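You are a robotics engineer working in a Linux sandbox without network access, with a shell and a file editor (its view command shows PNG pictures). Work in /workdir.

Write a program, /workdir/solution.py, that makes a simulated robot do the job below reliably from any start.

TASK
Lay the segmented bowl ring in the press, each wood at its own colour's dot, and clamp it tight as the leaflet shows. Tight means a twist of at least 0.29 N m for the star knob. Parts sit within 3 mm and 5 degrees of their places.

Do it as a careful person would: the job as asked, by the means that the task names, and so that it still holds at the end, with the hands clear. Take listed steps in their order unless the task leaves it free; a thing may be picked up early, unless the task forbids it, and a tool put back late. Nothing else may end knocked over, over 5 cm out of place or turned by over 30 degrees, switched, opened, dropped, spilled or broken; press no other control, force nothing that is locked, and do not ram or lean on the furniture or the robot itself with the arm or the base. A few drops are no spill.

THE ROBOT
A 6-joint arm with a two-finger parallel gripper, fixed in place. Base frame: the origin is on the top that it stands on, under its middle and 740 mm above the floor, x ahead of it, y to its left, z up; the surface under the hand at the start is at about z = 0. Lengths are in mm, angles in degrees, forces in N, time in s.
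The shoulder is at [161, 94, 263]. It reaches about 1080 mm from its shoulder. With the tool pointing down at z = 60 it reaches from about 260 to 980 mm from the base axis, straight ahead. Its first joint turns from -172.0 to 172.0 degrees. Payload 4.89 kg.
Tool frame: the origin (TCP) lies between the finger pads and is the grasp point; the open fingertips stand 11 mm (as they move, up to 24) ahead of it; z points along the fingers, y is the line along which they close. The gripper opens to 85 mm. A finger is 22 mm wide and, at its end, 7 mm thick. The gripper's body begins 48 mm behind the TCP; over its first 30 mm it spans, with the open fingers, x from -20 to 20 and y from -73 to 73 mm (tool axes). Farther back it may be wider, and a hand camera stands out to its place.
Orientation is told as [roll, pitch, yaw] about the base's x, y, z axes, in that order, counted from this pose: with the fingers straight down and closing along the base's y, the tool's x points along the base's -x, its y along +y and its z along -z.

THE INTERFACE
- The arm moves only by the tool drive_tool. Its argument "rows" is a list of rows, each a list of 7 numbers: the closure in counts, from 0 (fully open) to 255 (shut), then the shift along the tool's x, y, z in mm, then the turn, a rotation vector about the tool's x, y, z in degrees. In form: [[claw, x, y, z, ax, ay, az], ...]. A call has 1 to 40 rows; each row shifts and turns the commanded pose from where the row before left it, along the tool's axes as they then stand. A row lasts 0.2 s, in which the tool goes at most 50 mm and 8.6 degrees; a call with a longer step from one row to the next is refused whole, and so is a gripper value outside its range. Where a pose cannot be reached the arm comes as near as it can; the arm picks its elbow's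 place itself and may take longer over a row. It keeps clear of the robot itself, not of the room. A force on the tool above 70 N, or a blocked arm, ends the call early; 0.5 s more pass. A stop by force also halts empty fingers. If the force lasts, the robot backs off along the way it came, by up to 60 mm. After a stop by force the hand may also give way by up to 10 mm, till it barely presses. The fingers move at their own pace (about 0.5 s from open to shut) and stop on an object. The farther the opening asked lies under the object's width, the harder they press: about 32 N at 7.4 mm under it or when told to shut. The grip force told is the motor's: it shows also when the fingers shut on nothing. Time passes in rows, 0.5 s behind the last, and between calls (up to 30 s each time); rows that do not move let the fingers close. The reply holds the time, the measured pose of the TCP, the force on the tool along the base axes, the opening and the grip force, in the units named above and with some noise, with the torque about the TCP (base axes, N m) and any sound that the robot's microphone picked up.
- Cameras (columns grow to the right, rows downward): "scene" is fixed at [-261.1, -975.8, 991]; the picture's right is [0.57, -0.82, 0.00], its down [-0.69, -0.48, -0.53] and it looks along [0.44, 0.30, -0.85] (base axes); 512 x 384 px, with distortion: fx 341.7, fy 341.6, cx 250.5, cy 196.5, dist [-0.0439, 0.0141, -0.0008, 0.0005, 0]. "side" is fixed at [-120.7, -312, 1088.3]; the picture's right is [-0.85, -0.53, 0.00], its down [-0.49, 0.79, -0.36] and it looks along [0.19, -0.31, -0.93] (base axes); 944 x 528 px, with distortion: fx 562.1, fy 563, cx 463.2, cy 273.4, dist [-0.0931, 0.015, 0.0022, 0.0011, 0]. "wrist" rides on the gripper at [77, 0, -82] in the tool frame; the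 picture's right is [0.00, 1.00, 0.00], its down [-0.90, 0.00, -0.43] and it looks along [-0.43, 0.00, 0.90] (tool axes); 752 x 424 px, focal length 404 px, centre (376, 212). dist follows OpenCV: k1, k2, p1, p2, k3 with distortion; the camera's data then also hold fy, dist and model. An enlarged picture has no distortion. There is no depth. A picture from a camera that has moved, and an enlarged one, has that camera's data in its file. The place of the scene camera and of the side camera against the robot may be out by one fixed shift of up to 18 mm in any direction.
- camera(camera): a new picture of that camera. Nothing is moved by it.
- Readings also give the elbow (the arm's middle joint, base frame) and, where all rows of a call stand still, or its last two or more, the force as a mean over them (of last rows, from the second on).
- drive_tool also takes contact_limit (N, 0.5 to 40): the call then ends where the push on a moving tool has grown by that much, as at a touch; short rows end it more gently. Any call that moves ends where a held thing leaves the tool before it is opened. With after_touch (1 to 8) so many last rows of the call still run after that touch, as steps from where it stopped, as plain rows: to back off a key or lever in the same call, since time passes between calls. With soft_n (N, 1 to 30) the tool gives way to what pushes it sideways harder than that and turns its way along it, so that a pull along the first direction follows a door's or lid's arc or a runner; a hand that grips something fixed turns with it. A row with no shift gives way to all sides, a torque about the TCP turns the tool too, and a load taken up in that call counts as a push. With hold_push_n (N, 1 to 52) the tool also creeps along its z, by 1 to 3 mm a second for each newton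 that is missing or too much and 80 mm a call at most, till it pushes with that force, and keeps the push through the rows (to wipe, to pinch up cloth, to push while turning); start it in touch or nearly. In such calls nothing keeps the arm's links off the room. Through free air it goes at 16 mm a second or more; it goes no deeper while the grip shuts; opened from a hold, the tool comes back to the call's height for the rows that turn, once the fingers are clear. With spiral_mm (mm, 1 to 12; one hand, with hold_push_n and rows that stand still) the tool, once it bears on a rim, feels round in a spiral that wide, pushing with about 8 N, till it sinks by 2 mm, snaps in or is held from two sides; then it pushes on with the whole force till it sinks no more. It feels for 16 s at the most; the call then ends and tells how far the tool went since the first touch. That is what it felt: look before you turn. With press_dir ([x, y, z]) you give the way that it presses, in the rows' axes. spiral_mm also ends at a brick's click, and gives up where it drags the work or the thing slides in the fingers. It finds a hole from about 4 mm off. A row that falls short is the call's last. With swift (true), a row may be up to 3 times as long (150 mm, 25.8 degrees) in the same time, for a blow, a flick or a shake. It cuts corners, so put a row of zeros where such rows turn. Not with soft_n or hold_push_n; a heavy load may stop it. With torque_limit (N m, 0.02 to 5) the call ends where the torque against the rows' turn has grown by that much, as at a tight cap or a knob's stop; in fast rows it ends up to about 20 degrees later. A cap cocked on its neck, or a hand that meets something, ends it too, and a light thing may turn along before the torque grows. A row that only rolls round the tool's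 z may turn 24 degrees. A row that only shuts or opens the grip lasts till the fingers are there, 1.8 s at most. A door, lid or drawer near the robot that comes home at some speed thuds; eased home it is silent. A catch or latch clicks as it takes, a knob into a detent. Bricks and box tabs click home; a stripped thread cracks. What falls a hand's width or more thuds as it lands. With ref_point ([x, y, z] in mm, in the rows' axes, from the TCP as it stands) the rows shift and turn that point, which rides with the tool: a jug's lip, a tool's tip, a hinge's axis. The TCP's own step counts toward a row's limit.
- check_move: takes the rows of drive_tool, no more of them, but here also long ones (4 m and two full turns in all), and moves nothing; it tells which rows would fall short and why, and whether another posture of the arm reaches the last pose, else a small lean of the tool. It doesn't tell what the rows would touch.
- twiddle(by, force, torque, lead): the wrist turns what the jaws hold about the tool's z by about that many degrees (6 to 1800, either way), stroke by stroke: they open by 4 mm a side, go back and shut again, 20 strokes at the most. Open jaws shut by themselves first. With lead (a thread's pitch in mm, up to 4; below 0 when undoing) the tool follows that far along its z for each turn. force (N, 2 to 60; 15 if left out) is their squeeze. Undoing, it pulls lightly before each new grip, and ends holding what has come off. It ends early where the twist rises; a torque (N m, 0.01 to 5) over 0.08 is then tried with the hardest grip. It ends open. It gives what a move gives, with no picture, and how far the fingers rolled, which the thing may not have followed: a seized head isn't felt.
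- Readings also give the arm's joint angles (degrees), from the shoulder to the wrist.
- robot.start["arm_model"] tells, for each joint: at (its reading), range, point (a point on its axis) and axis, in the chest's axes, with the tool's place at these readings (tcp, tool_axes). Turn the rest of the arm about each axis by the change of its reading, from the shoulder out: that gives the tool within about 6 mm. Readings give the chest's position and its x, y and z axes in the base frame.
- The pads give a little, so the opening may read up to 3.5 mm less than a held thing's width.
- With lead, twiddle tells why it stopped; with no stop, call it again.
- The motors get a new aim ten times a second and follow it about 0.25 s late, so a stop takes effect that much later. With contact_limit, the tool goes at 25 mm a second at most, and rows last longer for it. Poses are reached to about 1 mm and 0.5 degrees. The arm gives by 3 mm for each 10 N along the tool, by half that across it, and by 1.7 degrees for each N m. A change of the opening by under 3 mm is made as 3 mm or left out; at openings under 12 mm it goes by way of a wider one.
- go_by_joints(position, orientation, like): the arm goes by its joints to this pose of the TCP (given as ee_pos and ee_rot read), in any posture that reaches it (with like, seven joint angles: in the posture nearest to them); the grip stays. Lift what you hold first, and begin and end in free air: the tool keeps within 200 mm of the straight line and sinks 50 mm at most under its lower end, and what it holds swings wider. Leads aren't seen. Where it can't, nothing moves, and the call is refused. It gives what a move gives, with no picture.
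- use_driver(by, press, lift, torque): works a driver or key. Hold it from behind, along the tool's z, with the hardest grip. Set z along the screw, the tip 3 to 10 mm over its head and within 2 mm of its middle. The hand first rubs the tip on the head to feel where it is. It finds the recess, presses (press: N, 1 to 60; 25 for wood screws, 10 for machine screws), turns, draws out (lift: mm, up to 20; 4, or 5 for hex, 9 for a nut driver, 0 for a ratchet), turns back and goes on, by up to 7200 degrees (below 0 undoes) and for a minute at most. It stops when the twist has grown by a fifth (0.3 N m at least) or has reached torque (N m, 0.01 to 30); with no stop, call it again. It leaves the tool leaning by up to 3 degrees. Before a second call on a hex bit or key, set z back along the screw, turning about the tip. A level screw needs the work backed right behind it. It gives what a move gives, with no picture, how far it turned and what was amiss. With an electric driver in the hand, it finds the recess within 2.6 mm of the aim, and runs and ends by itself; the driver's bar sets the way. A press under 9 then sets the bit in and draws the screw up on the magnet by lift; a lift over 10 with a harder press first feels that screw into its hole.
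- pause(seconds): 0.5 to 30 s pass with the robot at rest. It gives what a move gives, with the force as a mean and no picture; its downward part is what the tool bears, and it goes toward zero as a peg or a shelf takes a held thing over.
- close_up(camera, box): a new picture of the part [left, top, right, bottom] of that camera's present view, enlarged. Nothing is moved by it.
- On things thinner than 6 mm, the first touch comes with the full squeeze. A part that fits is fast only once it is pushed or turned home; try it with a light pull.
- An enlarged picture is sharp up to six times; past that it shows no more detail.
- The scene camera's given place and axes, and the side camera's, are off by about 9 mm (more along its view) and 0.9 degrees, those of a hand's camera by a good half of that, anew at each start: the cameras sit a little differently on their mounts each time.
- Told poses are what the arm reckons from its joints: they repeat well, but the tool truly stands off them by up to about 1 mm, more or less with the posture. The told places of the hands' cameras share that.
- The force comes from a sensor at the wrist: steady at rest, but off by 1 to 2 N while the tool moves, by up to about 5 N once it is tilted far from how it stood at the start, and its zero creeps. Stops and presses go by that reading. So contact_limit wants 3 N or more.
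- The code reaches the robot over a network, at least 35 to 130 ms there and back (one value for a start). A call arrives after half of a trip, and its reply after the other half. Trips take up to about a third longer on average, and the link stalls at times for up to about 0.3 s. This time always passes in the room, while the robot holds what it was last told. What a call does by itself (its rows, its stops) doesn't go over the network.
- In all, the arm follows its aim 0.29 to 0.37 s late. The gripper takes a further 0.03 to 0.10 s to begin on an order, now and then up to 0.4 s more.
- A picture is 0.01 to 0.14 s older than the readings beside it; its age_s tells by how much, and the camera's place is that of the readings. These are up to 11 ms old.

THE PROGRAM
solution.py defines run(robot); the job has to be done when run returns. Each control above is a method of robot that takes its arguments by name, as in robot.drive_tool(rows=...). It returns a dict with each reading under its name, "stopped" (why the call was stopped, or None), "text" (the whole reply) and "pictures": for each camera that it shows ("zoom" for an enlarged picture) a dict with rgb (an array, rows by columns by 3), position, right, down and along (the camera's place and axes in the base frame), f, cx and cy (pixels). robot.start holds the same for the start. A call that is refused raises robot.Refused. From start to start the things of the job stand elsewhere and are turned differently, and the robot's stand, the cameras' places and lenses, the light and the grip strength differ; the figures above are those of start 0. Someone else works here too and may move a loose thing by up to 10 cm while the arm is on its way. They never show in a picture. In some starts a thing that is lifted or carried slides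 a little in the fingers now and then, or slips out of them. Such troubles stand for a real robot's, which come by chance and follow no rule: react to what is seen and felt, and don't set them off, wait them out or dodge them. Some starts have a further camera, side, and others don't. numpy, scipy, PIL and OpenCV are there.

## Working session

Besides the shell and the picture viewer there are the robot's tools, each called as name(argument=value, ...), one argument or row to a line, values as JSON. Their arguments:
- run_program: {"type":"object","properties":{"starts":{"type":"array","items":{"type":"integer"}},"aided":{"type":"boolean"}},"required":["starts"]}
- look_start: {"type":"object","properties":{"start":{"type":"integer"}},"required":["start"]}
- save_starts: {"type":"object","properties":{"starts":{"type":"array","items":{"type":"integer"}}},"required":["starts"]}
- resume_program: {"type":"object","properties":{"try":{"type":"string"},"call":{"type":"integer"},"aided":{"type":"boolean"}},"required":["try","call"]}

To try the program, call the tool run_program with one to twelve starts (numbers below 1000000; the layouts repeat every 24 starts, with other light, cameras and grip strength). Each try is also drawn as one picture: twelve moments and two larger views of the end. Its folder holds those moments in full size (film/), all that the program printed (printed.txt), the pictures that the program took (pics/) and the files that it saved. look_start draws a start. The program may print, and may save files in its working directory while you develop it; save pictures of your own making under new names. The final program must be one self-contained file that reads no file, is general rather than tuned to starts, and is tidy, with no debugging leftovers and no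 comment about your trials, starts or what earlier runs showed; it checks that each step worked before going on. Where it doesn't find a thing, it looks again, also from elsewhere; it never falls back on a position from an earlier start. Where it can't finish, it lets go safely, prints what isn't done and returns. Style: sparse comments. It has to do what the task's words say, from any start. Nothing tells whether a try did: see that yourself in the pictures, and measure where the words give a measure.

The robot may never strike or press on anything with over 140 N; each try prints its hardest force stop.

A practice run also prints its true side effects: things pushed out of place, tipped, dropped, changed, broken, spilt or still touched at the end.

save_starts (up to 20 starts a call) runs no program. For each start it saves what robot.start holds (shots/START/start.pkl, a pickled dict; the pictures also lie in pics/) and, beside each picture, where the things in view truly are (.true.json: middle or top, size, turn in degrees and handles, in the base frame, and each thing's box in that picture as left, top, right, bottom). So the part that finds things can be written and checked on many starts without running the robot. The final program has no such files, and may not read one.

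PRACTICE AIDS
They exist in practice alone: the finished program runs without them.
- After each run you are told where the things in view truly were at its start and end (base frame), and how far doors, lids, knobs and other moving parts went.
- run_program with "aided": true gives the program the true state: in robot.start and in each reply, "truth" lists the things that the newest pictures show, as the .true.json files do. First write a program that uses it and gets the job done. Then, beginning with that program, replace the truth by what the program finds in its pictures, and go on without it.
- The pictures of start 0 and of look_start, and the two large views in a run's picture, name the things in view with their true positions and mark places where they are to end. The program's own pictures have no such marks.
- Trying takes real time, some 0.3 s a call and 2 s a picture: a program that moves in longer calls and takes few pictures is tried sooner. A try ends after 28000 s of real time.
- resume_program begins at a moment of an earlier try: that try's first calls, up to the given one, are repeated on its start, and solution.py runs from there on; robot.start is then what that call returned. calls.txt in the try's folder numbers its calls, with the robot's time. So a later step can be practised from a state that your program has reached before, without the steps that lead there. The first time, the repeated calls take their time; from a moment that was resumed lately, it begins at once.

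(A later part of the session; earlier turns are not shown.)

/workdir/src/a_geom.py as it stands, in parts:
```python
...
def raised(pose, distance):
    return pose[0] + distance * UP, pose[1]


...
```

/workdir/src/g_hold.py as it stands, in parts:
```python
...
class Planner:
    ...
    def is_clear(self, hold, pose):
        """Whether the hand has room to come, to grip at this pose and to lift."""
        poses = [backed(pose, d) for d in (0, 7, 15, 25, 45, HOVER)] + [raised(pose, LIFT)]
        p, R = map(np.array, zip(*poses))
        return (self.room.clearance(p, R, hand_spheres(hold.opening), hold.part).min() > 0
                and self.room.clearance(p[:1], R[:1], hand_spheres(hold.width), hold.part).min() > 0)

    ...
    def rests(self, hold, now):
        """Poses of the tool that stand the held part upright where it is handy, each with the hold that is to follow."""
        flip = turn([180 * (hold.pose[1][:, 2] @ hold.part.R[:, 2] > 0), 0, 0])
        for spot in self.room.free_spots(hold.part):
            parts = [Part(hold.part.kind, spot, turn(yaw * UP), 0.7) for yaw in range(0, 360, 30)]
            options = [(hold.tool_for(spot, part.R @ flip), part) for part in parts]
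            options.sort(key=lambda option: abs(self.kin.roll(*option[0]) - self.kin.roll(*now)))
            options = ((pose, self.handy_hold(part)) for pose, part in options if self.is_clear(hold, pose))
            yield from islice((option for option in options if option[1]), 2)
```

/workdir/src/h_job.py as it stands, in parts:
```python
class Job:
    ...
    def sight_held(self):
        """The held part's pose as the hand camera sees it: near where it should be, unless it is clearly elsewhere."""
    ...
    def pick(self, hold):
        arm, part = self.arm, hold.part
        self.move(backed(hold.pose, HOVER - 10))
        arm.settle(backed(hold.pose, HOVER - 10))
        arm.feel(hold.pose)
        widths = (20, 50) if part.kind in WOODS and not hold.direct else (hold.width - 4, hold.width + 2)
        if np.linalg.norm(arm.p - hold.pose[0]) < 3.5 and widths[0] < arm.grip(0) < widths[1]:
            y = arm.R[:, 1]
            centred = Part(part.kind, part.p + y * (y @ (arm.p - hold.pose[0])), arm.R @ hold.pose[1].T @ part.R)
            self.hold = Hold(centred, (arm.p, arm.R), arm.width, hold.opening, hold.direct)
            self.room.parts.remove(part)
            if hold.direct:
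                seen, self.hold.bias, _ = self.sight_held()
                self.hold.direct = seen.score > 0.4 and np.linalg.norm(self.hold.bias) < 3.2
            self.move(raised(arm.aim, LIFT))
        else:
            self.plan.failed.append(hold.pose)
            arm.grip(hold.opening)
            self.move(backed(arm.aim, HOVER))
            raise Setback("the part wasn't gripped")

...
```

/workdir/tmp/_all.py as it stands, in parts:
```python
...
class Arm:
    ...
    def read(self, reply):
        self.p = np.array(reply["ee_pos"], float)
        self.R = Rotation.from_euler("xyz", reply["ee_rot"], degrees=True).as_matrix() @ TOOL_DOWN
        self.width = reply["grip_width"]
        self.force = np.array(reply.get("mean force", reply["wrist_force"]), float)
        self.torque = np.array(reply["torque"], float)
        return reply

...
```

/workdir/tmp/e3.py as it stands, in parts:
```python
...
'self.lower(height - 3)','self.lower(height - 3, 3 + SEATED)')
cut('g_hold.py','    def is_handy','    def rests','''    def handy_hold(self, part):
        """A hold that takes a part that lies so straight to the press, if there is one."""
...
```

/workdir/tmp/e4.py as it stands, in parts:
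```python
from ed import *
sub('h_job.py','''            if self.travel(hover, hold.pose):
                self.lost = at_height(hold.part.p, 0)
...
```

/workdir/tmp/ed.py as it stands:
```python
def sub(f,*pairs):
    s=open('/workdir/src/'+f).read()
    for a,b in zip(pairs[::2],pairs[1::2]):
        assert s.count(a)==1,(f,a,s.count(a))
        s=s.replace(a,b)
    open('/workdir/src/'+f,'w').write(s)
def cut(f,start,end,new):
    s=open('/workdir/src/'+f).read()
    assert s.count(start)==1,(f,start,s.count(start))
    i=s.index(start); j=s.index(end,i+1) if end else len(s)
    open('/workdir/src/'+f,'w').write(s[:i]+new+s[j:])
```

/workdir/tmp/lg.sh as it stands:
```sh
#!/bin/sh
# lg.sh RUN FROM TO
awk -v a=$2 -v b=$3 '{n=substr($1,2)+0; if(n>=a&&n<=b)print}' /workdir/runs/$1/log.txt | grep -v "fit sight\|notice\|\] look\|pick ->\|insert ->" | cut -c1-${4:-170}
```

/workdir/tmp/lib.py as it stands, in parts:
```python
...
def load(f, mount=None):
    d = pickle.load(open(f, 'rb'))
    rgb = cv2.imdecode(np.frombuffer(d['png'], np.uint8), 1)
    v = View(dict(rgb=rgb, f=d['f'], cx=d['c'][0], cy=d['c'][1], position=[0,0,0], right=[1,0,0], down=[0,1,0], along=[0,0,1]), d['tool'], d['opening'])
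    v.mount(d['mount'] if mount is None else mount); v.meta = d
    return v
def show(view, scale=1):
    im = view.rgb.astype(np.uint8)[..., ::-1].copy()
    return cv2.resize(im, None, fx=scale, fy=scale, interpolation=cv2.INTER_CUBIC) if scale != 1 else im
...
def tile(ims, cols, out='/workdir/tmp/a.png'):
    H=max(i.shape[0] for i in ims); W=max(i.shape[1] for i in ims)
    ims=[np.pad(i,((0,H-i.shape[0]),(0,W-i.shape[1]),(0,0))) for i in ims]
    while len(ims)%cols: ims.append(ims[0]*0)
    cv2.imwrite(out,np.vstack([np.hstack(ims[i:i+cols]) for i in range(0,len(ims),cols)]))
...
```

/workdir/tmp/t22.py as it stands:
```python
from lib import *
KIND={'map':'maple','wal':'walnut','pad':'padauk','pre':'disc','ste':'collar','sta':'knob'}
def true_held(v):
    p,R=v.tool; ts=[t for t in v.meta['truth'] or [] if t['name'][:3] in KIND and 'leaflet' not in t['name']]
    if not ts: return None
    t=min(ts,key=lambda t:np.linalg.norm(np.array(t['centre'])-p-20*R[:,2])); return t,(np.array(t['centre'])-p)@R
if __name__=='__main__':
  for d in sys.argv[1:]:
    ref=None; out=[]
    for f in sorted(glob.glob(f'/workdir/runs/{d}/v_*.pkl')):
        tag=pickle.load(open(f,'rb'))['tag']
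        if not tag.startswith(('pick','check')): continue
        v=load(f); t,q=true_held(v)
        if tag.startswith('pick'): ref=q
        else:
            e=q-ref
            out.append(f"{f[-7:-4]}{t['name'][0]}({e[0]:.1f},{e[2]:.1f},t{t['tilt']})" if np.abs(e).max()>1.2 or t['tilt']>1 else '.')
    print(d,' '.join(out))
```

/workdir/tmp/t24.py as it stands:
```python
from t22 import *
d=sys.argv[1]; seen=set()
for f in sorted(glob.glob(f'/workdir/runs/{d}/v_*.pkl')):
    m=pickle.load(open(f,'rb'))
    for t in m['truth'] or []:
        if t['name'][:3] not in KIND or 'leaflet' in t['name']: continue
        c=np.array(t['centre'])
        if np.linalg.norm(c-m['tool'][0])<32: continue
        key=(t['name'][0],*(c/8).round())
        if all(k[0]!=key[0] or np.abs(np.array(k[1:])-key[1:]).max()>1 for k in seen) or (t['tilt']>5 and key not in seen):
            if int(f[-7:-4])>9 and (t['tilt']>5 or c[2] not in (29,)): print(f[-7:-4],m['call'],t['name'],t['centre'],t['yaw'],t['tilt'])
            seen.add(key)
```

run_program(
  starts=[27,29,30,31,35,42,47,37],
  aided=true,
)

```text
start 27: the program ran to its end; ended at 767 s after 465 calls; force stops 0; side effects: none; picture: runs/020_start27/film.png
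truly, at the start (base frame, mm): maple segment middle [268.0, -740.0, 11.0], turned 69.0 degrees; walnut segment middle [178.0, -739.0, 11.0], turned 17.0 degrees; maple segment middle [423.0, -801.0, 11.0], turned 54.0 degrees; padauk segment middle [386.0, -740.0, 11.0], turned -75.0 degrees; maple segment middle [327.0, -725.0, 11.0], turned -5.0 degrees; walnut segment middle [133.0, -840.0, 11.0], turned -23.0 degrees; maple segment middle [321.0, -805.0, 11.0], turned -171.0 degrees; padauk segment middle [137.0, -673.0, 11.0], turned 41.0 degrees; maple segment middle [273.0, -685.0, 11.0], turned 93.0 degrees; walnut segment middle [190.0, -860.0, 11.0], turned -5.0 degrees; maple segment middle [529.0, -859.0, 11.0], turned -136.0 degrees; padauk segment middle [317.0, -927.0, 11.0], turned -18.0 degrees; pressure disc middle [273.0, -267.0, 16.0], turned 168.0 degrees; steel collar middle [102.0, -423.0, 5.0], turned 115.0 degrees; star knob middle [18.0, -397.0, 12.0], turned 100.0 degrees
truly, at the end (base frame, mm): maple segment middle [302.0, -467.0, 29.0], turned 90.0 degrees; walnut segment middle [338.0, -477.0, 29.0], turned 60.0 degrees; maple segment middle [364.0, -504.0, 29.0], turned 30.0 degrees; padauk segment middle [264.0, -603.0, 29.0], turned -120.0 degrees; maple segment middle [363.0, -577.0, 29.0], turned -30.0 degrees; walnut segment middle [337.0, -603.0, 29.0], turned -60.0 degrees; maple segment middle [237.0, -576.0, 29.0], turned -149.0 degrees; padauk segment middle [266.0, -476.0, 29.0], turned 120.0 degrees; maple segment middle [237.0, -503.0, 29.0], turned 150.0 degrees; walnut segment middle [227.0, -539.0, 29.0], turned -180.0 degrees; maple segment middle [301.0, -613.0, 29.0], turned -90.0 degrees; padauk segment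 middle [373.0, -541.0, 29.0], turned 0.0 degrees; pressure disc middle [300.0, -540.0, 56.0], turned 168.0 degrees; steel collar middle [300.0, -540.0, 77.0], turned 146.0 degrees; star knob middle [300.0, -540.0, 94.0], turned 112.0 degrees; segment press leaflet middle [591.0, -498.0, 133.0], turned -89.0 degrees
end: tight=True placed=15 t=767s calls=465 pics=63 cpu=106

start 29: the program ran to its end; ended at 863 s after 508 calls; force stops 0; side effects: none; picture: runs/020_start29/film.png
truly, at the start (base frame, mm): maple segment middle [388.0, -760.0, 11.0], turned 33.0 degrees; walnut segment middle [121.0, -766.0, 11.0], turned -95.0 degrees; maple segment middle [461.0, -741.0, 11.0], turned 41.0 degrees; padauk segment middle [426.0, -648.0, 11.0], turned -125.0 degrees; maple segment middle [295.0, -673.0, 11.0], turned 6.0 degrees; walnut segment middle [281.0, -935.0, 11.0], turned -127.0 degrees; maple segment middle [295.0, -789.0, 11.0], turned 23.0 degrees; padauk segment middle [118.0, -608.0, 11.0], turned -37.0 degrees; maple segment middle [236.0, -712.0, 11.0], turned 111.0 degrees; walnut segment middle [235.0, -840.0, 11.0], turned -153.0 degrees; maple segment middle [572.0, -877.0, 11.0], turned 90.0 degrees; padauk segment middle [378.0, -862.0, 11.0], turned -121.0 degrees; pressure disc middle [373.0, -246.0, 16.0], turned -17.0 degrees; steel collar middle [134.0, -434.0, 5.0], turned 174.0 degrees; star knob middle [150.0, -251.0, 12.0], turned -69.0 degrees; segment press leaflet middle [596.0, -483.0, 133.0], turned -90.0 degrees
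truly, at the end (base frame, mm): maple segment middle [364.0, -454.0, 29.0], turned 30.0 degrees; walnut segment middle [337.0, -553.0, 29.0], turned -60.0 degrees; maple segment middle [301.0, -563.0, 29.0], turned -90.0 degrees; padauk segment middle [264.0, -553.0, 29.0], turned -120.0 degrees; maple segment middle [363.0, -526.0, 29.0], turned -30.0 degrees; walnut segment middle [338.0, -427.0, 29.0], turned 60.0 degrees; maple segment middle [300.0, -417.0, 29.0], turned 90.0 degrees; padauk segment middle [263.0, -427.0, 29.0], turned 120.0 degrees; maple segment middle [237.0, -453.0, 29.0], turned 150.0 degrees; walnut segment middle [227.0, -490.0, 29.0], turned -180.0 degrees; maple segment middle [237.0, -527.0, 29.0], turned -150.0 degrees; padauk segment middle [373.0, -490.0, 29.0], turned 0.0 degrees; pressure disc middle [300.0, -491.0, 56.0], turned -47.0 degrees; steel collar middle [300.0, -490.0, 77.0], turned -155.0 degrees; star knob middle [300.0, -490.0, 94.0], turned -71.0 degrees; segment press leaflet middle [596.0, -483.0, 133.0], turned -90.0 degrees
maple: the part wasn't gripped
end: tight=True placed=15 t=863s calls=508 pics=77 cpu=186

start 30: the program ran to its end; ended at 638 s after 417 calls; force stops 0; side effects: none; picture: runs/020_start30/film.png
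truly, at the start (base frame, mm): maple segment middle [142.0, -682.0, 11.0], turned 61.0 degrees; walnut segment middle [42.0, -673.0, 11.0], turned -149.0 degrees; maple segment middle [401.0, -782.0, 11.0], turned 162.0 degrees; padauk segment middle [415.0, -672.0, 11.0], turned 150.0 degrees; maple segment middle [315.0, -658.0, 11.0], turned 179.0 degrees; walnut segment middle [180.0, -929.0, 11.0], turned 157.0 degrees; maple segment middle [305.0, -776.0, 11.0], turned 16.0 degrees; padauk segment middle [207.0, -789.0, 11.0], turned 77.0 degrees; maple segment middle [216.0, -708.0, 11.0], turned 11.0 degrees; walnut segment middle [118.0, -777.0, 11.0], turned -128.0 degrees; maple segment middle [435.0, -886.0, 11.0], turned 146.0 degrees; padauk segment middle [319.0, -848.0, 11.0], turned 114.0 degrees; pressure disc middle [333.0, -182.0, 16.0], turned -179.0 degrees; steel collar middle [182.0, -231.0, 5.0], turned 90.0 degrees; star knob middle [298.0, -317.0, 12.0], turned 163.0 degrees
truly, at the end (base frame, mm): maple segment middle [201.0, -691.0, 11.0], turned 60.0 degrees; walnut segment middle [227.0, -490.0, 29.0], turned -180.0 degrees; maple segment middle [237.0, -454.0, 29.0], turned 150.0 degrees; padauk segment middle [264.0, -427.0, 29.0], turned 121.0 degrees; maple segment middle [237.0, -526.0, 29.0], turned -150.0 degrees; walnut segment middle [336.0, -427.0, 29.0], turned 61.0 degrees; maple segment middle [364.0, -526.0, 29.0], turned -30.0 degrees; padauk segment middle [373.0, -489.0, 29.0], turned 0.0 degrees; maple segment middle [363.0, -453.0, 29.0], turned 31.0 degrees; walnut segment middle [336.0, -553.0, 29.0], turned -60.0 degrees; maple segment middle [435.0, -886.0, 11.0], turned 146.0 degrees; padauk segment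 middle [264.0, -553.0, 29.0], turned -120.0 degrees; pressure disc middle [333.0, -182.0, 16.0], turned -179.0 degrees; star knob middle [298.0, -317.0, 12.0], turned 163.0 degrees; segment press leaflet middle [573.0, -593.0, 133.0], turned -97.0 degrees
Stopped: the maple part can't be put in. Not done: 2 x maple, 1 x disc, 1 x collar, 1 x knob, the tightening.
end: tight=False placed=10 t=638s calls=417 pics=66 cpu=114

start 31: the program ran to its end; ended at 692 s after 437 calls; force stops 0; side effects: none; picture: runs/020_start31/film.png
truly, at the start (base frame, mm): maple segment middle [213.0, -785.0, 11.0], turned 5.0 degrees; walnut segment middle [154.0, -828.0, 11.0], turned 126.0 degrees; maple segment middle [429.0, -776.0, 11.0], turned 32.0 degrees; padauk segment middle [338.0, -726.0, 11.0], turned -40.0 degrees; maple segment middle [274.0, -745.0, 11.0], turned 49.0 degrees; walnut segment middle [115.0, -934.0, 11.0], turned -128.0 degrees; maple segment middle [318.0, -818.0, 11.0], turned -149.0 degrees; padauk segment middle [92.0, -725.0, 11.0], turned -73.0 degrees; maple segment middle [56.0, -572.0, 11.0], turned -169.0 degrees; walnut segment middle [31.0, -742.0, 11.0], turned -170.0 degrees; maple segment middle [321.0, -916.0, 11.0], turned 107.0 degrees; padauk segment middle [253.0, -893.0, 11.0], turned 3.0 degrees; pressure disc middle [272.0, -213.0, 16.0], turned -158.0 degrees; steel collar middle [42.0, -493.0, 5.0], turned 15.0 degrees; star knob middle [123.0, -272.0, 12.0], turned 83.0 degrees; segment press leaflet middle [520.0, -499.0, 133.0], turned -89.0 degrees
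truly, at the end (base frame, mm): maple segment middle [314.0, -576.0, 29.0], turned -30.0 degrees; walnut segment middle [287.0, -476.0, 29.0], turned 60.0 degrees; maple segment middle [250.0, -467.0, 29.0], turned 90.0 degrees; padauk segment middle [323.0, -539.0, 29.0], turned 0.0 degrees; maple segment middle [313.0, -503.0, 29.0], turned 30.0 degrees; walnut segment middle [288.0, -602.0, 29.0], turned -60.0 degrees; maple segment middle [252.0, -613.0, 29.0], turned -90.0 degrees; padauk segment middle [215.0, -604.0, 29.0], turned -120.0 degrees; maple segment middle [188.0, -577.0, 29.0], turned -150.0 degrees; walnut segment middle [178.0, -540.0, 29.0], turned 180.0 degrees; maple segment middle [187.0, -504.0, 29.0], turned 150.0 degrees; padauk segment middle [214.0, -476.0, 29.0], turned 120.0 degrees; pressure disc middle [250.0, -540.0, 56.0], turned -158.0 degrees; steel collar middle [251.0, -540.0, 77.0], turned 46.0 degrees; star knob middle [250.0, -540.0, 94.0], turned 80.0 degrees; segment press leaflet middle [520.0, -499.0, 133.0], turned -89.0 degrees
walnut: the part wasn't gripped
end: tight=True placed=15 t=692s calls=437 pics=63 cpu=103

start 35: the program ran to its end; ended at 734 s after 454 calls; force stops 0; side effects: none; picture: runs/020_start35/film.png
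truly, at the start (base frame, mm): maple segment middle [146.0, -704.0, 11.0], turned 163.0 degrees; walnut segment middle [27.0, -736.0, 11.0], turned -96.0 degrees; maple segment middle [368.0, -716.0, 11.0], turned 15.0 degrees; padauk segment middle [443.0, -682.0, 11.0], turned -121.0 degrees; maple segment middle [281.0, -723.0, 11.0], turned -18.0 degrees; walnut segment middle [282.0, -980.0, 11.0], turned -41.0 degrees; maple segment middle [336.0, -826.0, 11.0], turned 17.0 degrees; padauk segment middle [46.0, -647.0, 11.0], turned 10.0 degrees; maple segment middle [222.0, -703.0, 11.0], turned -5.0 degrees; walnut segment middle [219.0, -874.0, 11.0], turned 141.0 degrees; maple segment middle [489.0, -882.0, 11.0], turned -117.0 degrees; padauk segment middle [184.0, -794.0, 11.0], turned 13.0 degrees; pressure disc middle [303.0, -339.0, 16.0], turned -163.0 degrees; steel collar middle [56.0, -551.0, 5.0], turned -107.0 degrees; star knob middle [154.0, -246.0, 12.0], turned 79.0 degrees; segment press leaflet middle [540.0, -432.0, 133.0], turned -91.0 degrees
truly, at the end (base frame, mm): maple segment middle [187.0, -577.0, 29.0], turned -150.0 degrees; walnut segment middle [286.0, -603.0, 29.0], turned -60.0 degrees; maple segment middle [314.0, -504.0, 29.0], turned 30.0 degrees; padauk segment middle [214.0, -603.0, 29.0], turned -120.0 degrees; maple segment middle [313.0, -577.0, 29.0], turned -30.0 degrees; walnut segment middle [178.0, -541.0, 29.0], turned 180.0 degrees; maple segment middle [250.0, -467.0, 29.0], turned 89.0 degrees; padauk segment middle [214.0, -477.0, 29.0], turned 119.0 degrees; maple segment middle [250.0, -612.0, 29.0], turned -90.0 degrees; walnut segment middle [287.0, -477.0, 29.0], turned 60.0 degrees; maple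 segment middle [187.0, -503.0, 29.0], turned 150.0 degrees; padauk segment middle [323.0, -541.0, 29.0], turned 0.0 degrees; pressure disc middle [250.0, -540.0, 56.0], turned -163.0 degrees; steel collar middle [250.0, -540.0, 77.0], turned -76.0 degrees; star knob middle [250.0, -540.0, 94.0], turned 46.0 degrees; segment press leaflet middle [540.0, -432.0, 133.0], turned -91.0 degrees
padauk: the part wasn't gripped
end: tight=True placed=15 t=734s calls=454 pics=70 cpu=114

start 42: the program ran to its end; ended at 547 s after 340 calls; force stops 0; side effects: none; picture: runs/020_start42/film.png
truly, at the start (base frame, mm): maple segment middle [265.0, -765.0, 11.0], turned 63.0 degrees; walnut segment middle [191.0, -740.0, 11.0], turned 0.0 degrees; maple segment middle [438.0, -750.0, 11.0], turned -116.0 degrees; padauk segment middle [431.0, -661.0, 11.0], turned -88.0 degrees; maple segment middle [319.0, -644.0, 11.0], turned 103.0 degrees; walnut segment middle [390.0, -859.0, 11.0], turned -147.0 degrees; maple segment middle [361.0, -724.0, 11.0], turned -175.0 degrees; padauk segment middle [219.0, -658.0, 11.0], turned -176.0 degrees; maple segment middle [377.0, -654.0, 11.0], turned 1.0 degrees; walnut segment middle [39.0, -789.0, 11.0], turned 161.0 degrees; maple segment middle [541.0, -790.0, 11.0], turned -132.0 degrees; padauk segment middle [325.0, -957.0, 11.0], turned -38.0 degrees; pressure disc middle [334.0, -211.0, 16.0], turned -155.0 degrees; steel collar middle [92.0, -348.0, 5.0], turned 121.0 degrees; star knob middle [103.0, -532.0, 12.0], turned -171.0 degrees
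truly, at the end (base frame, mm): maple segment middle [300.0, -417.0, 29.0], turned 90.0 degrees; walnut segment middle [336.0, -553.0, 29.0], turned -60.0 degrees; maple segment middle [300.0, -563.0, 29.0], turned -90.0 degrees; padauk segment middle [373.0, -489.0, 29.0], turned 0.0 degrees; maple segment middle [237.0, -453.0, 29.0], turned 150.0 degrees; walnut segment middle [336.0, -426.0, 29.0], turned 60.0 degrees; maple segment middle [237.0, -526.0, 29.0], turned -150.0 degrees; padauk segment middle [264.0, -553.0, 29.0], turned -120.0 degrees; maple segment middle [363.0, -526.0, 29.0], turned -30.0 degrees; walnut segment middle [227.0, -490.0, 29.0], turned -180.0 degrees; maple segment middle [363.0, -453.0, 29.0], turned 30.0 degrees; padauk segment middle [263.0, -427.0, 29.0], turned 120.0 degrees; pressure disc middle [300.0, -490.0, 56.0], turned 175.0 degrees; steel collar middle [92.0, -347.0, 5.0], turned 121.0 degrees; star knob middle [103.0, -532.0, 12.0], turned -171.0 degrees; turned pen middle [220.0, -16.0, 79.0], turned 90.0 degrees
Stopped: there is no free spot for the collar part. Not done: 1 x collar, 1 x knob, the tightening.
end: tight=False placed=13 t=547s calls=340 pics=56 cpu=109

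start 47: the program ran to its end; ended at 972 s after 612 calls; force stops 0; side effects: none; picture: runs/020_start47/film.png
truly, at the start (base frame, mm): maple segment middle [206.0, -771.0, 11.0], turned -15.0 degrees; walnut segment middle [-33.0, -679.0, 11.0], turned 52.0 degrees; maple segment middle [357.0, -835.0, 11.0], turned 146.0 degrees; padauk segment middle [382.0, -690.0, 11.0], turned 73.0 degrees; maple segment middle [317.0, -714.0, 11.0], turned -2.0 degrees; walnut segment middle [284.0, -964.0, 11.0], turned 6.0 degrees; maple segment middle [280.0, -787.0, 11.0], turned 13.0 degrees; padauk segment middle [7.0, -610.0, 11.0], turned -59.0 degrees; maple segment middle [146.0, -706.0, 11.0], turned 46.0 degrees; walnut segment middle [138.0, -778.0, 11.0], turned -120.0 degrees; maple segment middle [194.0, -986.0, 11.0], turned 118.0 degrees; padauk segment middle [278.0, -873.0, 11.0], turned -6.0 degrees; pressure disc middle [275.0, -205.0, 16.0], turned -13.0 degrees; steel collar middle [170.0, -364.0, 5.0], turned -132.0 degrees; star knob middle [15.0, -441.0, 12.0], turned 21.0 degrees; green pencil middle [369.0, -65.0, 86.0], turned 90.0 degrees
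truly, at the end (base frame, mm): maple segment middle [249.0, -613.0, 29.0], turned -90.0 degrees; walnut segment middle [287.0, -477.0, 29.0], turned 60.0 degrees; maple segment middle [187.0, -504.0, 29.0], turned 150.0 degrees; padauk segment middle [323.0, -540.0, 29.0], turned 0.0 degrees; maple segment middle [314.0, -576.0, 29.0], turned -31.0 degrees; walnut segment middle [177.0, -540.0, 29.0], turned 180.0 degrees; maple segment middle [313.0, -504.0, 29.0], turned 30.0 degrees; padauk segment middle [213.0, -603.0, 29.0], turned -120.0 degrees; maple segment middle [249.0, -467.0, 29.0], turned 90.0 degrees; walnut segment middle [285.0, -604.0, 29.0], turned -60.0 degrees; maple segment middle [186.0, -576.0, 29.0], turned -150.0 degrees; padauk segment middle [213.0, -477.0, 29.0], turned 120.0 degrees; pressure disc middle [250.0, -541.0, 56.0], turned -14.0 degrees; steel collar middle [250.0, -540.0, 77.0], turned -134.0 degrees; star knob middle [250.0, -540.0, 94.0], turned -10.0 degrees; segment press leaflet middle [518.0, -444.0, 133.0], turned -88.0 degrees
end: tight=True placed=15 t=972s calls=612 pics=83 cpu=126

start 37: the program ran to its end; ended at 667 s after 457 calls; force stops 0; side effects: none; picture: runs/020_start37/film.png
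truly, at the start (base frame, mm): maple segment middle [213.0, -714.0, 11.0], turned -113.0 degrees; walnut segment middle [188.0, -658.0, 11.0], turned -86.0 degrees; maple segment middle [340.0, -779.0, 11.0], turned -84.0 degrees; padauk segment middle [408.0, -643.0, 11.0], turned 26.0 degrees; maple segment middle [350.0, -609.0, 11.0], turned -30.0 degrees; walnut segment middle [210.0, -807.0, 11.0], turned 57.0 degrees; maple segment middle [374.0, -711.0, 11.0], turned -29.0 degrees; padauk segment middle [47.0, -635.0, 11.0], turned 26.0 degrees; maple segment middle [283.0, -650.0, 11.0], turned 152.0 degrees; walnut segment middle [82.0, -833.0, 11.0], turned -24.0 degrees; maple segment middle [544.0, -830.0, 11.0], turned 107.0 degrees; padauk segment middle [339.0, -847.0, 11.0], turned 175.0 degrees; pressure disc middle [409.0, -192.0, 16.0], turned 150.0 degrees; steel collar middle [114.0, -253.0, 5.0], turned 106.0 degrees
truly, at the end (base frame, mm): maple segment middle [237.0, -477.0, 29.0], turned -150.0 degrees; walnut segment middle [337.0, -502.0, 29.0], turned -60.0 degrees; maple segment middle [364.0, -404.0, 29.0], turned 30.0 degrees; padauk segment middle [373.0, -440.0, 29.0], turned 0.0 degrees; maple segment middle [364.0, -476.0, 29.0], turned -30.0 degrees; walnut segment middle [337.0, -376.0, 29.0], turned 60.0 degrees; maple segment middle [301.0, -512.0, 29.0], turned -90.0 degrees; padauk segment middle [264.0, -377.0, 29.0], turned 120.0 degrees; maple segment middle [237.0, -404.0, 29.0], turned 150.0 degrees; walnut segment middle [228.0, -440.0, 29.0], turned 180.0 degrees; maple segment middle [300.0, -367.0, 29.0], turned 90.0 degrees; padauk segment middle [264.0, -504.0, 29.0], turned -120.0 degrees; pressure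 disc middle [300.0, -440.0, 56.0], turned 120.0 degrees; steel collar middle [300.0, -440.0, 77.0], turned 136.0 degrees; star knob middle [300.0, -440.0, 94.0], turned -97.0 degrees; segment press leaflet middle [559.0, -548.0, 133.0], turned -94.0 degrees
end: tight=True placed=15 t=667s calls=457 pics=61 cpu=99
```

```bash
cd /workdir; grep -h "approach maple\|check_move" runs/020_start30/log.txt | tail -n 16 | cut -c1-190 | head -8; echo; tmp/lg.sh 020_start42 290 340 210 | awk '!/check_move/ || ++n<5'; echo; grep "approach.*direct=False" runs/020_start47/log.txt | cut -c1-140; grep -c wiggle runs/020*/log.txt
```

```text
[172 296s] approach maple -> Hold(maple[ 214.9 -708.8   11. ] y11 s0.58 tcp[ 214.9 -708.8   31.8] lean0 w24/40 direct=True) true-est [1.1 0.8 0. ] yaw -0 tilt 0
[193 327s] approach maple -> Hold(maple[ 304.4 -776.1   11. ] y15 s0.57 tcp[ 304.4 -776.1   31.8] lean0 w24/40 direct=True) true-est [0.6 0.1 0. ] yaw 1 tilt 0
[212 355s] approach maple -> Hold(maple[ 400.1 -782.    11. ] y162 s0.57 tcp[ 400.1 -782.    31.8] lean0 w24/40 direct=True) true-est [ 0.9 -0.   0. ] yaw -0 tilt 0
[230 382s] approach maple -> Hold(maple[ 141. -681.   11.] y61 s0.59 tcp[ 141.  -681.    31.8] lean0 w24/40 direct=True) true-est [ 1. -1.  0.] yaw -0 tilt 0
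[247 404s] approach maple -> Hold(maple[ 180.4 -689.6   11. ] y60 s0.56 tcp[ 180.4 -689.6   31.8] lean0 w24/40 direct=True) true-est [ 0.6 -0.4  0. ] yaw -0 tilt 0
[261 423s] approach maple -> Hold(maple[ 200.5 -689.5   11. ] y60 s0.55 tcp[ 200.5 -689.5   31.8] lean0 w24/40 direct=True) true-est [ 0.5 -0.5  0. ] yaw -0 tilt 0
[275 443s] approach maple -> Hold(maple[ 200.3 -689.3   11. ] y61 s0.57 tcp[ 200.3 -689.3   31.8] lean0 w24/40 direct=True) true-est [ 0.7 -0.7  0. ] yaw -1 tilt 0
[290 463s] approach maple -> Hold(maple[ 200.  -689.7   11. ] y60 s0.56 tcp[ 200.  -689.7   31.8] lean0 w24/40 direct=True) true-est [ 1.  -1.3  0. ] yaw -0 tilt 0

[299 499s] approach disc -> Hold(disc[ 333.9 -210.3   16. ] y0 s0.69 tcp[ 333.9 -210.3   36.3] lean0 w46/62 direct=True) true-est [ 0.1 -0.7  0. ] yaw -155 tilt 0
[301 505s] feel [ 333.9 -210.3   36.3] -> None at [ 333.5 -210.1   35.8] F[-0.6  0.1  1.4]
[312 521s] feel [ 300.1 -489.4   72.8] -> stopped at [ 299.6 -489.4   75.7] F[-0.8  0.3 -0.6]
[312 521s] seat 75.7951616396831 65.00398674177767 -> -0.09516163968309854 at [ 299.6 -489.4   75.7]
[315 524s] check_move would fall short: row 3, 4 (row 3: the arm would meet the robot's body; short by 9.0 mm and 1.0 degrees; no clear posture reaches the last pose from here; it does with the tool turned by [
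[316 524s] check_move would fall short: row 4, 5 (row 4: the arm would meet the robot's body; short by 9.0 mm and 1.0 degrees; no clear posture reaches the last pose from here; it does with the tool turned by [
[317 524s] check_move would fall short: row 4, 5 (row 4: the arm would meet the robot's body; short by 8.0 mm and 1.0 degrees; no clear posture reaches the last pose from here; it does with the tool turned by [
[318 524s] check_move would fall short: row 3, 4 (row 3: the arm would meet the robot's body; short by 9.0 mm and 0.0 degrees; no clear posture reaches the last pose from here; it does with the tool turned by [
[332 530s] approach collar -> Hold(collar[  91.4 -347.5    5. ] y0 s0.62 tcp[  92.9 -345.    27.4] lean12 w34/50 direct=False) true-est [ 0.6 -0.5  0. ] yaw 121 tilt 0
[334 536s] feel [  92.9 -345.    27.4] -> None at [  93.1 -345.1   26.2] F[-0.2 -0.2  1.5]
[336 539s] set_down raised Trouble('there is no free spot for the collar part')
[336 539s] set_down raised Trouble('there is no free spot for the collar part')
[337 543s] feel [  93.  -344.9    0. ] -> stopped at [  92.9 -344.6   25.9] F[-0.6  0.1  0.8]
[338 544s] feel [  92.9 -344.6    0. ] -> stopped at [  92.9 -344.7   25.8] F[-0.8 -0.2  1.4]

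[134 246s] approach walnut -> Hold(walnut[ 284.3 -965.    11. ] y5 s0.70 tcp[ 283.8 -959.5   34.2] lean22 w24/40 direct=False) true-est [-0.
[396 659s] approach maple -> Hold(maple[ 193.5 -987.1   11. ] y117 s0.53 tcp[ 187.  -971.8   32.2] lean22 w44/60 direct=False) true-est [0.5
[450 737s] approach disc -> Hold(disc[ 274.9 -205.1   16. ] y0 s0.68 tcp[ 277.5 -205.1   38.1] lean12 w46/62 direct=False) true-est [0.1 0.1
[517 806s] approach knob -> Hold(knob[  14.6 -440.8   12. ] y51 s0.71 tcp[  18.  -443.5   29.3] lean22 w50/66 direct=False) true-est [ 0.4 -
runs/020_start27/log.txt:3
runs/020_start29/log.txt:2
runs/020_start30/log.txt:0
runs/020_start31/log.txt:1
runs/020_start35/log.txt:0
runs/020_start37/log.txt:0
runs/020_start42/log.txt:0
runs/020_start47/log.txt:4
```

```bash
cd /workdir; awk '{n=substr($1,2)+0; if(n>=230&&n<=262)print}' runs/020_start30/log.txt | cut -c1-170 | grep -v notice; echo; tmp/lg.sh 020_start47 300 396 150 | grep -v check_move | grep "approach\|wiggle\|set_down\|raised"; grep -c check_move runs/020_start47/log.txt; grep -h "fit sight" runs/020*/log.txt | awk '{print $5}' | sort | uniq -c | head -12; python tmp/sh.py 020_start30 2>&1 | tail -1; cat tmp/sh.py
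```

```text
[230 382s] look 41 approach_work_run
[230 382s] approach maple -> Hold(maple[ 141. -681.   11.] y61 s0.59 tcp[ 141.  -681.    31.8] lean0 w24/40 direct=True) true-est [ 1. -1.  0.] yaw -0 tilt 0
[235 391s] feel [ 141.  -681.    31.8] -> None at [ 141.6 -680.9   31.5] F[0.7 0.  0.6]
[237 393s] look 42 sight_held_pick_work
[237 393s]    fit sight_held 0.38 shift [ 0.9 -0.  -1.3] turn [0. 0. 0.] true-est [ 0.   0.1 -1.3] yaw -0 tilt 0
[237 393s]    fit sight_held 0.38 shift [ 1.   0.  -1.3] turn [-0.  0. -0.] true-est [-0.   0.1 -1.3] yaw -0 tilt 0
[238 394s] pick -> None width 24.0
[241 399s] feel [ 180.3 -690.4   25.5] -> stopped at [ 180.7 -690.3   31.5] F[ 0.8 -0.2  1. ]
[242 400s] feel [ 180.7 -690.3   25.5] -> stopped at [ 180.7 -690.3   31.5] F[0.7 0.  1.3]
[244 403s] set_down -> None 
[247 404s] look 43 approach_work_run
[247 404s] approach maple -> Hold(maple[ 180.4 -689.6   11. ] y60 s0.56 tcp[ 180.4 -689.6   31.8] lean0 w24/40 direct=True) true-est [ 0.6 -0.4  0. ] yaw -0 tilt 0
[249 411s] feel [ 180.4 -689.6   31.8] -> None at [ 180.  -689.8   30.9] F[0.7 0.2 0.6]
[251 412s] look 44 sight_held_pick_work
[251 412s]    fit sight_held 0.36 shift [ 0.9  0.  -1.1] turn [0. 0. 0.] true-est [ 0.   0.3 -1.1] yaw -0 tilt 0
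[251 412s]    fit sight_held 0.37 shift [ 1.1  0.  -1.4] turn [ 0.  -0.1 -0. ] true-est [-0.1  0.4 -1.4] yaw -0 tilt 0
[252 414s] pick -> None width 24.0
[255 418s] feel [ 199.6 -689.6   24.9] -> stopped at [ 199.6 -690.1   31. ] F[0.6 0.3 0.8]
[256 419s] feel [ 199.6 -690.1   24.9] -> stopped at [ 199.6 -690.2   31. ] F[0.9 0.  0.9]
[258 422s] set_down -> None 
[261 423s] look 45 approach_work_run
[261 423s] approach maple -> Hold(maple[ 200.5 -689.5   11. ] y60 s0.55 tcp[ 200.5 -689.5   31.8] lean0 w24/40 direct=True) true-est [ 0.5 -0.5  0. ] yaw -0 tilt 0

[303 519s] set_down -> None 
[306 520s] approach maple -> Hold(maple[ 149.7 -740.5   11. ] y59 s0.58 tcp[ 149.7 -740.5   31.8] lean0 w24/40 direct=True) true-est [ 0.3 -0.5  0. ] 
[317 538s] set_down -> None 
[320 540s] approach maple -> Hold(maple[ 149.2 -740.1   11. ] y60 s0.57 tcp[ 149.2 -740.1   31.8] lean0 w24/40 direct=True) true-est [0.8 0.1 0. ] yaw
[331 558s] set_down -> None 
[334 560s] approach maple -> Hold(maple[ 149.4 -739.9   11. ] y60 s0.58 tcp[ 149.4 -739.9   31.8] lean0 w24/40 direct=True) true-est [ 0.6 -0.1  0. ] 
[349 590s] wiggle 12 3 -> None at [ 245.8 -467.7   49.5]
[354 596s] approach maple -> Hold(maple[ 356.7 -835.3   11. ] y145 s0.57 tcp[ 356.7 -835.3   31.8] lean0 w24/40 direct=True) true-est [0.3 0.3 0. ] ya
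[375 628s] approach maple -> Hold(maple[ 279.4 -787.1   11. ] y12 s0.58 tcp[ 279.4 -787.1   31.8] lean0 w24/40 direct=True) true-est [0.6 0.1 0. ] yaw
[396 659s] approach maple -> Hold(maple[ 193.5 -987.1   11. ] y117 s0.53 tcp[ 187.  -971.8   32.2] lean22 w44/60 direct=False) true-est [0.5 1.1 0. ] 
30
      1 0.31
      1 0.32
      1 0.33
      1 0.35
      3 0.36
      7 0.37
     17 0.38
     11 0.39
      8 0.40
      9 0.41
      4 0.42
      6 0.43
ValueError: max() iterable argument is empty
from lib import *
d=sys.argv[1]; ims=[]
for n in sys.argv[2:]:
    v=load(f'/workdir/runs/{d}/v_{int(n):03d}.pkl'); im=show(v)
    cv2.putText(im,f"{n} {v.meta['tag'][:24]} {v.meta['time']:.0f}s",(5,18),0,0.6,(0,255,0),2); ims.append(im if len(sys.argv)<7 else cv2.resize(im,None,fx=.66,fy=.66,interpolation=cv2.INTER_AREA))
tile(ims,2 if len(ims)<5 else 3)
```

```bash
cd /workdir/tmp; cat > e5.py <<'E'
from ed import *
sub('h_job.py','self.hold.direct = seen.score > 0.4 and np.linalg.norm(self.hold.bias) < 3.2','self.hold.direct = np.linalg.norm(self.hold.bias) < 3.2',
'seen, self.hold.bias, _ = self.sight_held()','self.hold.bias = self.sight_held()[1]')
sub('g_hold.py','if self.is_clear(hold, pose))','if self.is_clear(hold, raised(pose, 3)))')
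E
python e5.py; grep -h "look.*inspect" ../runs/020_start{27,47}/log.txt; cat > t31.py <<'E'
from lib import *
import re
ims=[]
for r in ('020_start27','020_start47','020_start35'):
    ns=re.findall(r'look (\d+) look_at_inspect',open(f'/workdir/runs/{r}/log.txt').read())
    for n in ns[:2]: ims.append(show(load(f'/workdir/runs/{r}/v_{int(n):03d}.pkl')))
tile(ims,2)
E
python t31.py
```

```text
[316 545s] look 51 look_at_inspect_work_run
[319 551s] look 52 look_at_inspect_work_run
[322 555s] look 53 look_at_inspect_work_run
[429 712s] look 66 look_at_inspect_work_run
[432 718s] look 67 look_at_inspect_work_run
[435 722s] look 68 look_at_inspect_work_run
```

View /workdir/tmp/a.png

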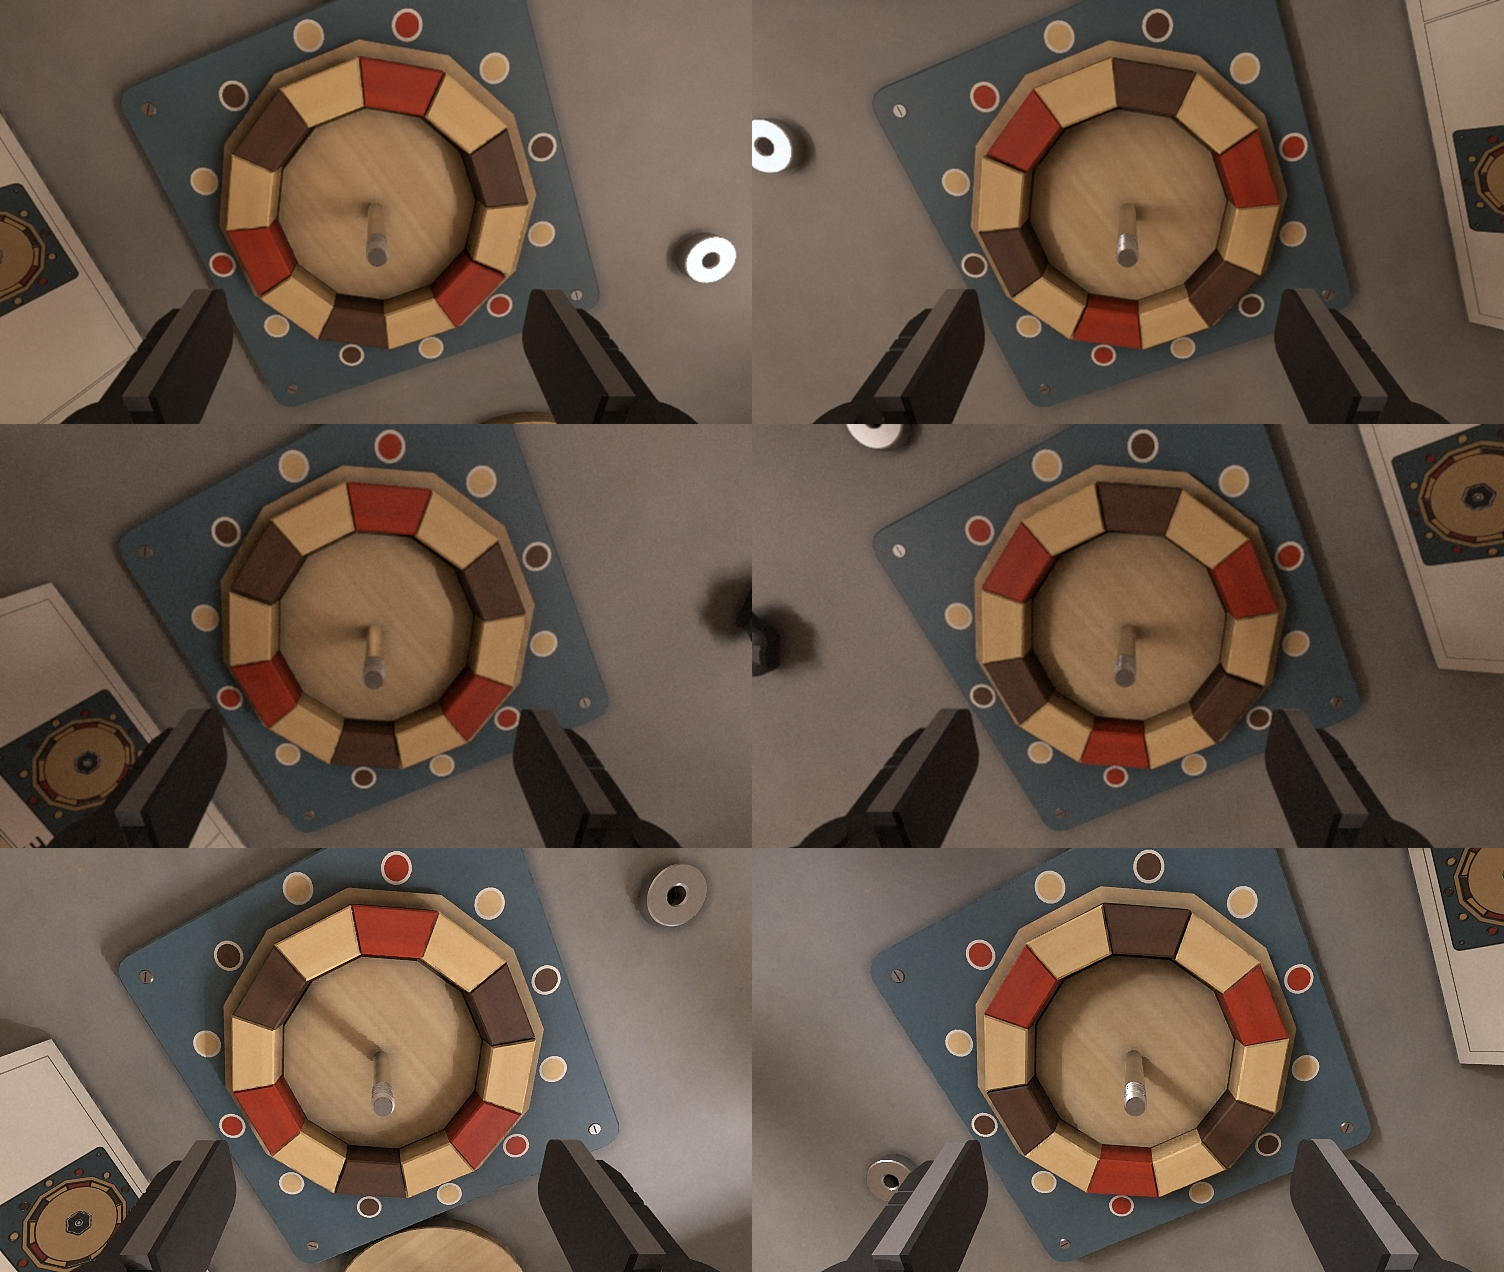

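```bash
cd /workdir; for r in runs/01[5-9]* runs/020*; do [ -f $r/log.txt ] && grep -v "fit sight\|notice\|\] look\|check_move" $r/log.txt | grep -B2 -A3 "raised Setback('the part slipped" | cut -c1-150 | sed "s|^|${r#runs/} |" | grep -v "search ->\|pick ->"; done | head -60
```

```text
016_start32 [350 666s] seat [ 363.8 -455.2   47.7] -> False at [ 364.  -454.    50.2]
016_start32 [351 667s] insert raised Setback("the part doesn't go in")
016_start32 [353 669s] set_down raised Setback('the part slipped out')
016_start32 [356 673s] approach maple -> Hold(maple[ 308.4 -775.7   11. ] y5 s0.60 tcp[ 308.4 -775.7   31.8] lean0 w24/40 direct=True) true-est [0.6 0.7 0. ] yaw 
016_start32 [358 679s] feel [ 308.4 -775.7   31.8] -> None at [ 308.3 -776.    31.6] F[-0.4  0.   0.4]
016_start32 [360 680s]    fit pick 0.39 shift [ 0.1 -0.  -0. ] turn [0. 0. 0.] true-est [0.7 0.6 0. ] yaw 0 tilt 1
016_start32 --
016_start32 [610 1169s]    fit pick 0.33 shift [ 0.2 -0.  -0. ] turn [0. 0. 0.] true-est [ 0.3  0.6 -0. ] yaw -172 tilt 0
016_start32 [611 1170s] STOP stopped in row 2: the held thing left the tool; the commanded pose is now the measured one [342.9, -186.5, 72.5] 0.0
016_start32 [611 1170s] pick raised Setback('the part slipped out')
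016_start32 [614 1172s] search disc -> None 
016_start32 [617 1182s] approach disc -> Hold(disc[ 343.1 -185.5   16. ] y0 s0.67 tcp[ 343.1 -185.5   36.7] lean0 w46/62 direct=True) true-est [0.9 0.5 0. ] yaw -
016_start32 [621 1189s] feel [ 343.1 -185.5   36.7] -> None at [ 342.5 -185.2   36.3] F[ 0.2 -0.1 -0.7]
016_start32 --
016_start32 [835 1680s]    fit pick 0.43 shift [-0.8 -0.   0. ] turn [0. 0. 0.] true-est [ 1.1  0.1 -0. ] yaw 165 tilt 0
016_start32 [836 1682s] STOP stopped in row 2: the held thing left the tool; the commanded pose is now the measured one [299.6, -730.3, 72.5] 11.6
016_start32 [836 1682s] pick raised Setback('the part slipped out')
016_start32 [839 1685s] search disc -> None 
016_start32 [842 1688s] approach disc -> Hold(disc[ 299.8 -731.5   16. ] y0 s0.67 tcp[ 299.8 -731.5   36.7] lean0 w46/62 direct=True) true-est [ 1.2 -0.5  0. ] ya
016_start32 [844 1692s] feel [ 299.8 -731.5   36.7] -> None at [ 299.8 -731.2   36.7] F[-0.5 -0.4 -0.4]
017_start44 [262 473s] feel [ 623.5 -487.    28.9] 4.0 -> stopped at [ 623.2 -487.5   50.9] F[-0.7 -0.8  0.5]
017_start44 [262 473s] set_down raised Setback('the part slipped out')
017_start44 [265 476s] approach maple -> Hold(maple[ 901.  -440.9   11. ] y47 s0.59 tcp[ 898.8 -438.7   33.6] lean12 w24/40 direct=False) true-est [0.  1.9 0. ] y
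017_start44 [267 481s] feel [ 898.8 -438.7   33.6] -> None at [ 898.9 -438.8   33.1] F[ 0.2 -0.1 -0.2]
018_start34 [92 107s] STOP stopped in row 4: the held thing left the tool; the commanded pose is now the measured one [386.1, -488.7, 81.0] 0.0
018_start34 [92 107s] insert raised Setback('the part slipped out')
018_start34 [95 110s] approach padauk -> Hold(padauk[ 329.  -853.1   11. ] y-170 s0.75 tcp[ 329.  -853.1   31.8] lean0 w24/40 direct=True) true-est [0.  0.1 0. ] 
018_start34 [100 118s] feel [ 329.  -853.1   31.8] -> None at [ 328.8 -852.8   31.4] F[-1.3 -0.3 -0.1]
018_start47 [246 423s] feel [ 150.2 -740.2   25.1] -> stopped at [ 150.2 -740.3   52.8] F[-0.2  0.   0.8]
018_start47 [246 423s] set_down raised Setback('the part slipped out')
018_start47 [249 427s] approach maple -> Hold(maple[ 356.6 -835.1   11. ] y146 s0.59 tcp[ 356.6 -835.1   31.8] lean0 w24/40 direct=True) true-est [0.4 0.1 0. ] ya
018_start47 [252 433s] feel [ 356.6 -835.1   31.8] -> None at [ 356.8 -835.    31.2] F[-0.4  0.8  0.8]
018_start47 --
018_start47 [613 1238s] feel [  10.  -660.7   36.3] -> None at [  10.4 -660.6   36.1] F[0.2 0.1 0.3]
018_start47 [616 1242s] STOP stopped in row 2: the held thing left the tool; the commanded pose is now the measured one [10.2, -660.3, 72.0] 0.0
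018_start47 [616 1242s] pick raised Setback('the part slipped out')
018_start47 [643 1253s] search disc -> None 
018_start47 [646 1257s] approach disc -> Hold(disc[   9.7 -661.2   16. ] y0 s0.66 tcp[   9.7 -661.2   36.3] lean0 w46/62 direct=True) true-est [0.3 0.2 0. ] yaw -
018_start47 [648 1261s] feel [   9.7 -661.2   36.3] -> None at [   9.9 -661.3   36.5] F[-0.6  0.5  0. ]
```

```bash
cd /workdir; awk '{n=substr($1,2)+0; if(n>=86&&n<=135)print}' runs/018_start34/log.txt | grep -v "fit sight\|check_move" | cut -c1-200 | head -24; cd tmp; python t24.py 018_start34; sed -n 86,93p ../runs/018_start34/calls.txt
```

```text
[87 104s] feel [ 425.5 -630.    31.8] -> None at [ 425.  -629.2   31.4] F[-0.3  0.5 -0.1]
[89 104s] look 14 sight_held_pick_work
[90 106s] pick -> None width 24.0
[92 107s] STOP stopped in row 4: the held thing left the tool; the commanded pose is now the measured one [386.1, -488.7, 81.0] 0.0
[92 107s] insert raised Setback('the part slipped out')
[95 110s] look 15 approach_work_run
[95 110s] notice -> [padauk[ 329.  -853.1   11. ] y-170 s0.75; maple[ 388.2 -780.9   11. ] y66 s0.57] 
[95 110s] approach padauk -> Hold(padauk[ 329.  -853.1   11. ] y-170 s0.75 tcp[ 329.  -853.1   31.8] lean0 w24/40 direct=True) true-est [0.  0.1 0. ] yaw 0 tilt 0
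[100 118s] feel [ 329.  -853.1   31.8] -> None at [ 328.8 -852.8   31.4] F[-1.3 -0.3 -0.1]
[102 120s] look 16 sight_held_pick_work
[103 121s] pick -> None width 24.0
[106 124s] look 17 sight_held_check_hold_insert
[108 128s] feel [ 263.4 -503.    47.3] -> stopped at [ 263.6 -503.    50.5] F[-1.1  0.8 -0.2]
[108 128s] seat 50.30018431313094 -> 0.1998156868690586 at [ 263.6 -503.    50.5]
[110 130s] insert -> None 
[113 136s] look 18 look_at_search_approach
[113 136s] notice -> [walnut[ 255.6 -729.9   11. ] y-126 s0.59; maple[ 388.4 -780.8   11. ] y65 s0.64; maple[ 435.2 -703.    11. ] y144 s0.56] 
[116 146s] look 19 look_at_search_approach
[116 146s] notice -> [maple[ 435.1 -703.2   11. ] y145 s0.56; maple[ 355.1 -700.5   11. ] y170 s0.64; maple[ 388.3 -780.7   11. ] y65 s0.61] 
[119 159s] look 20 look_at_search_approach
[119 159s] notice -> [padauk[ 409.7 -582.5   11. ] y-13 s0.71; walnut[ 136.8 -851.5   11. ] y117 s0.70; walnut[ 255.9 -730.5   11. ] y-126 s0.71; walnut[ 193.6 -732.    11. ] y24 s0.67; maple[ 388.1 -
[119 159s] search padauk -> None 
[122 166s] look 21 approach_work_run
[122 166s] notice -> [padauk[ 410.7 -584.1   11. ] y-14 s0.69; maple[ 354.9 -702.5   11. ] y170 s0.53] 
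015 95 padauk segment [411.0, -584.0, 11.0] -14.0 0
054 313 pressure disc [300.0, -440.0, 56.0] -33.0 0
056 335 steel collar [214.0, -133.0, 5.0] 1.0 0
058 351 steel collar [400.0, -220.0, 5.0] 98.0 0
061 446 steel collar [300.0, -440.0, 77.0] 67.0 0
062 459 star knob [80.0, -400.0, 12.0] -31.0 0
86 101.2 s drive_tool
87 103.5 s drive_tool
88 104.5 s drive_tool
89 104.6 s camera
90 105.9 s drive_tool
91 106.0 s check_move
92 107.2 s drive_tool
93 107.4 s check_move
```

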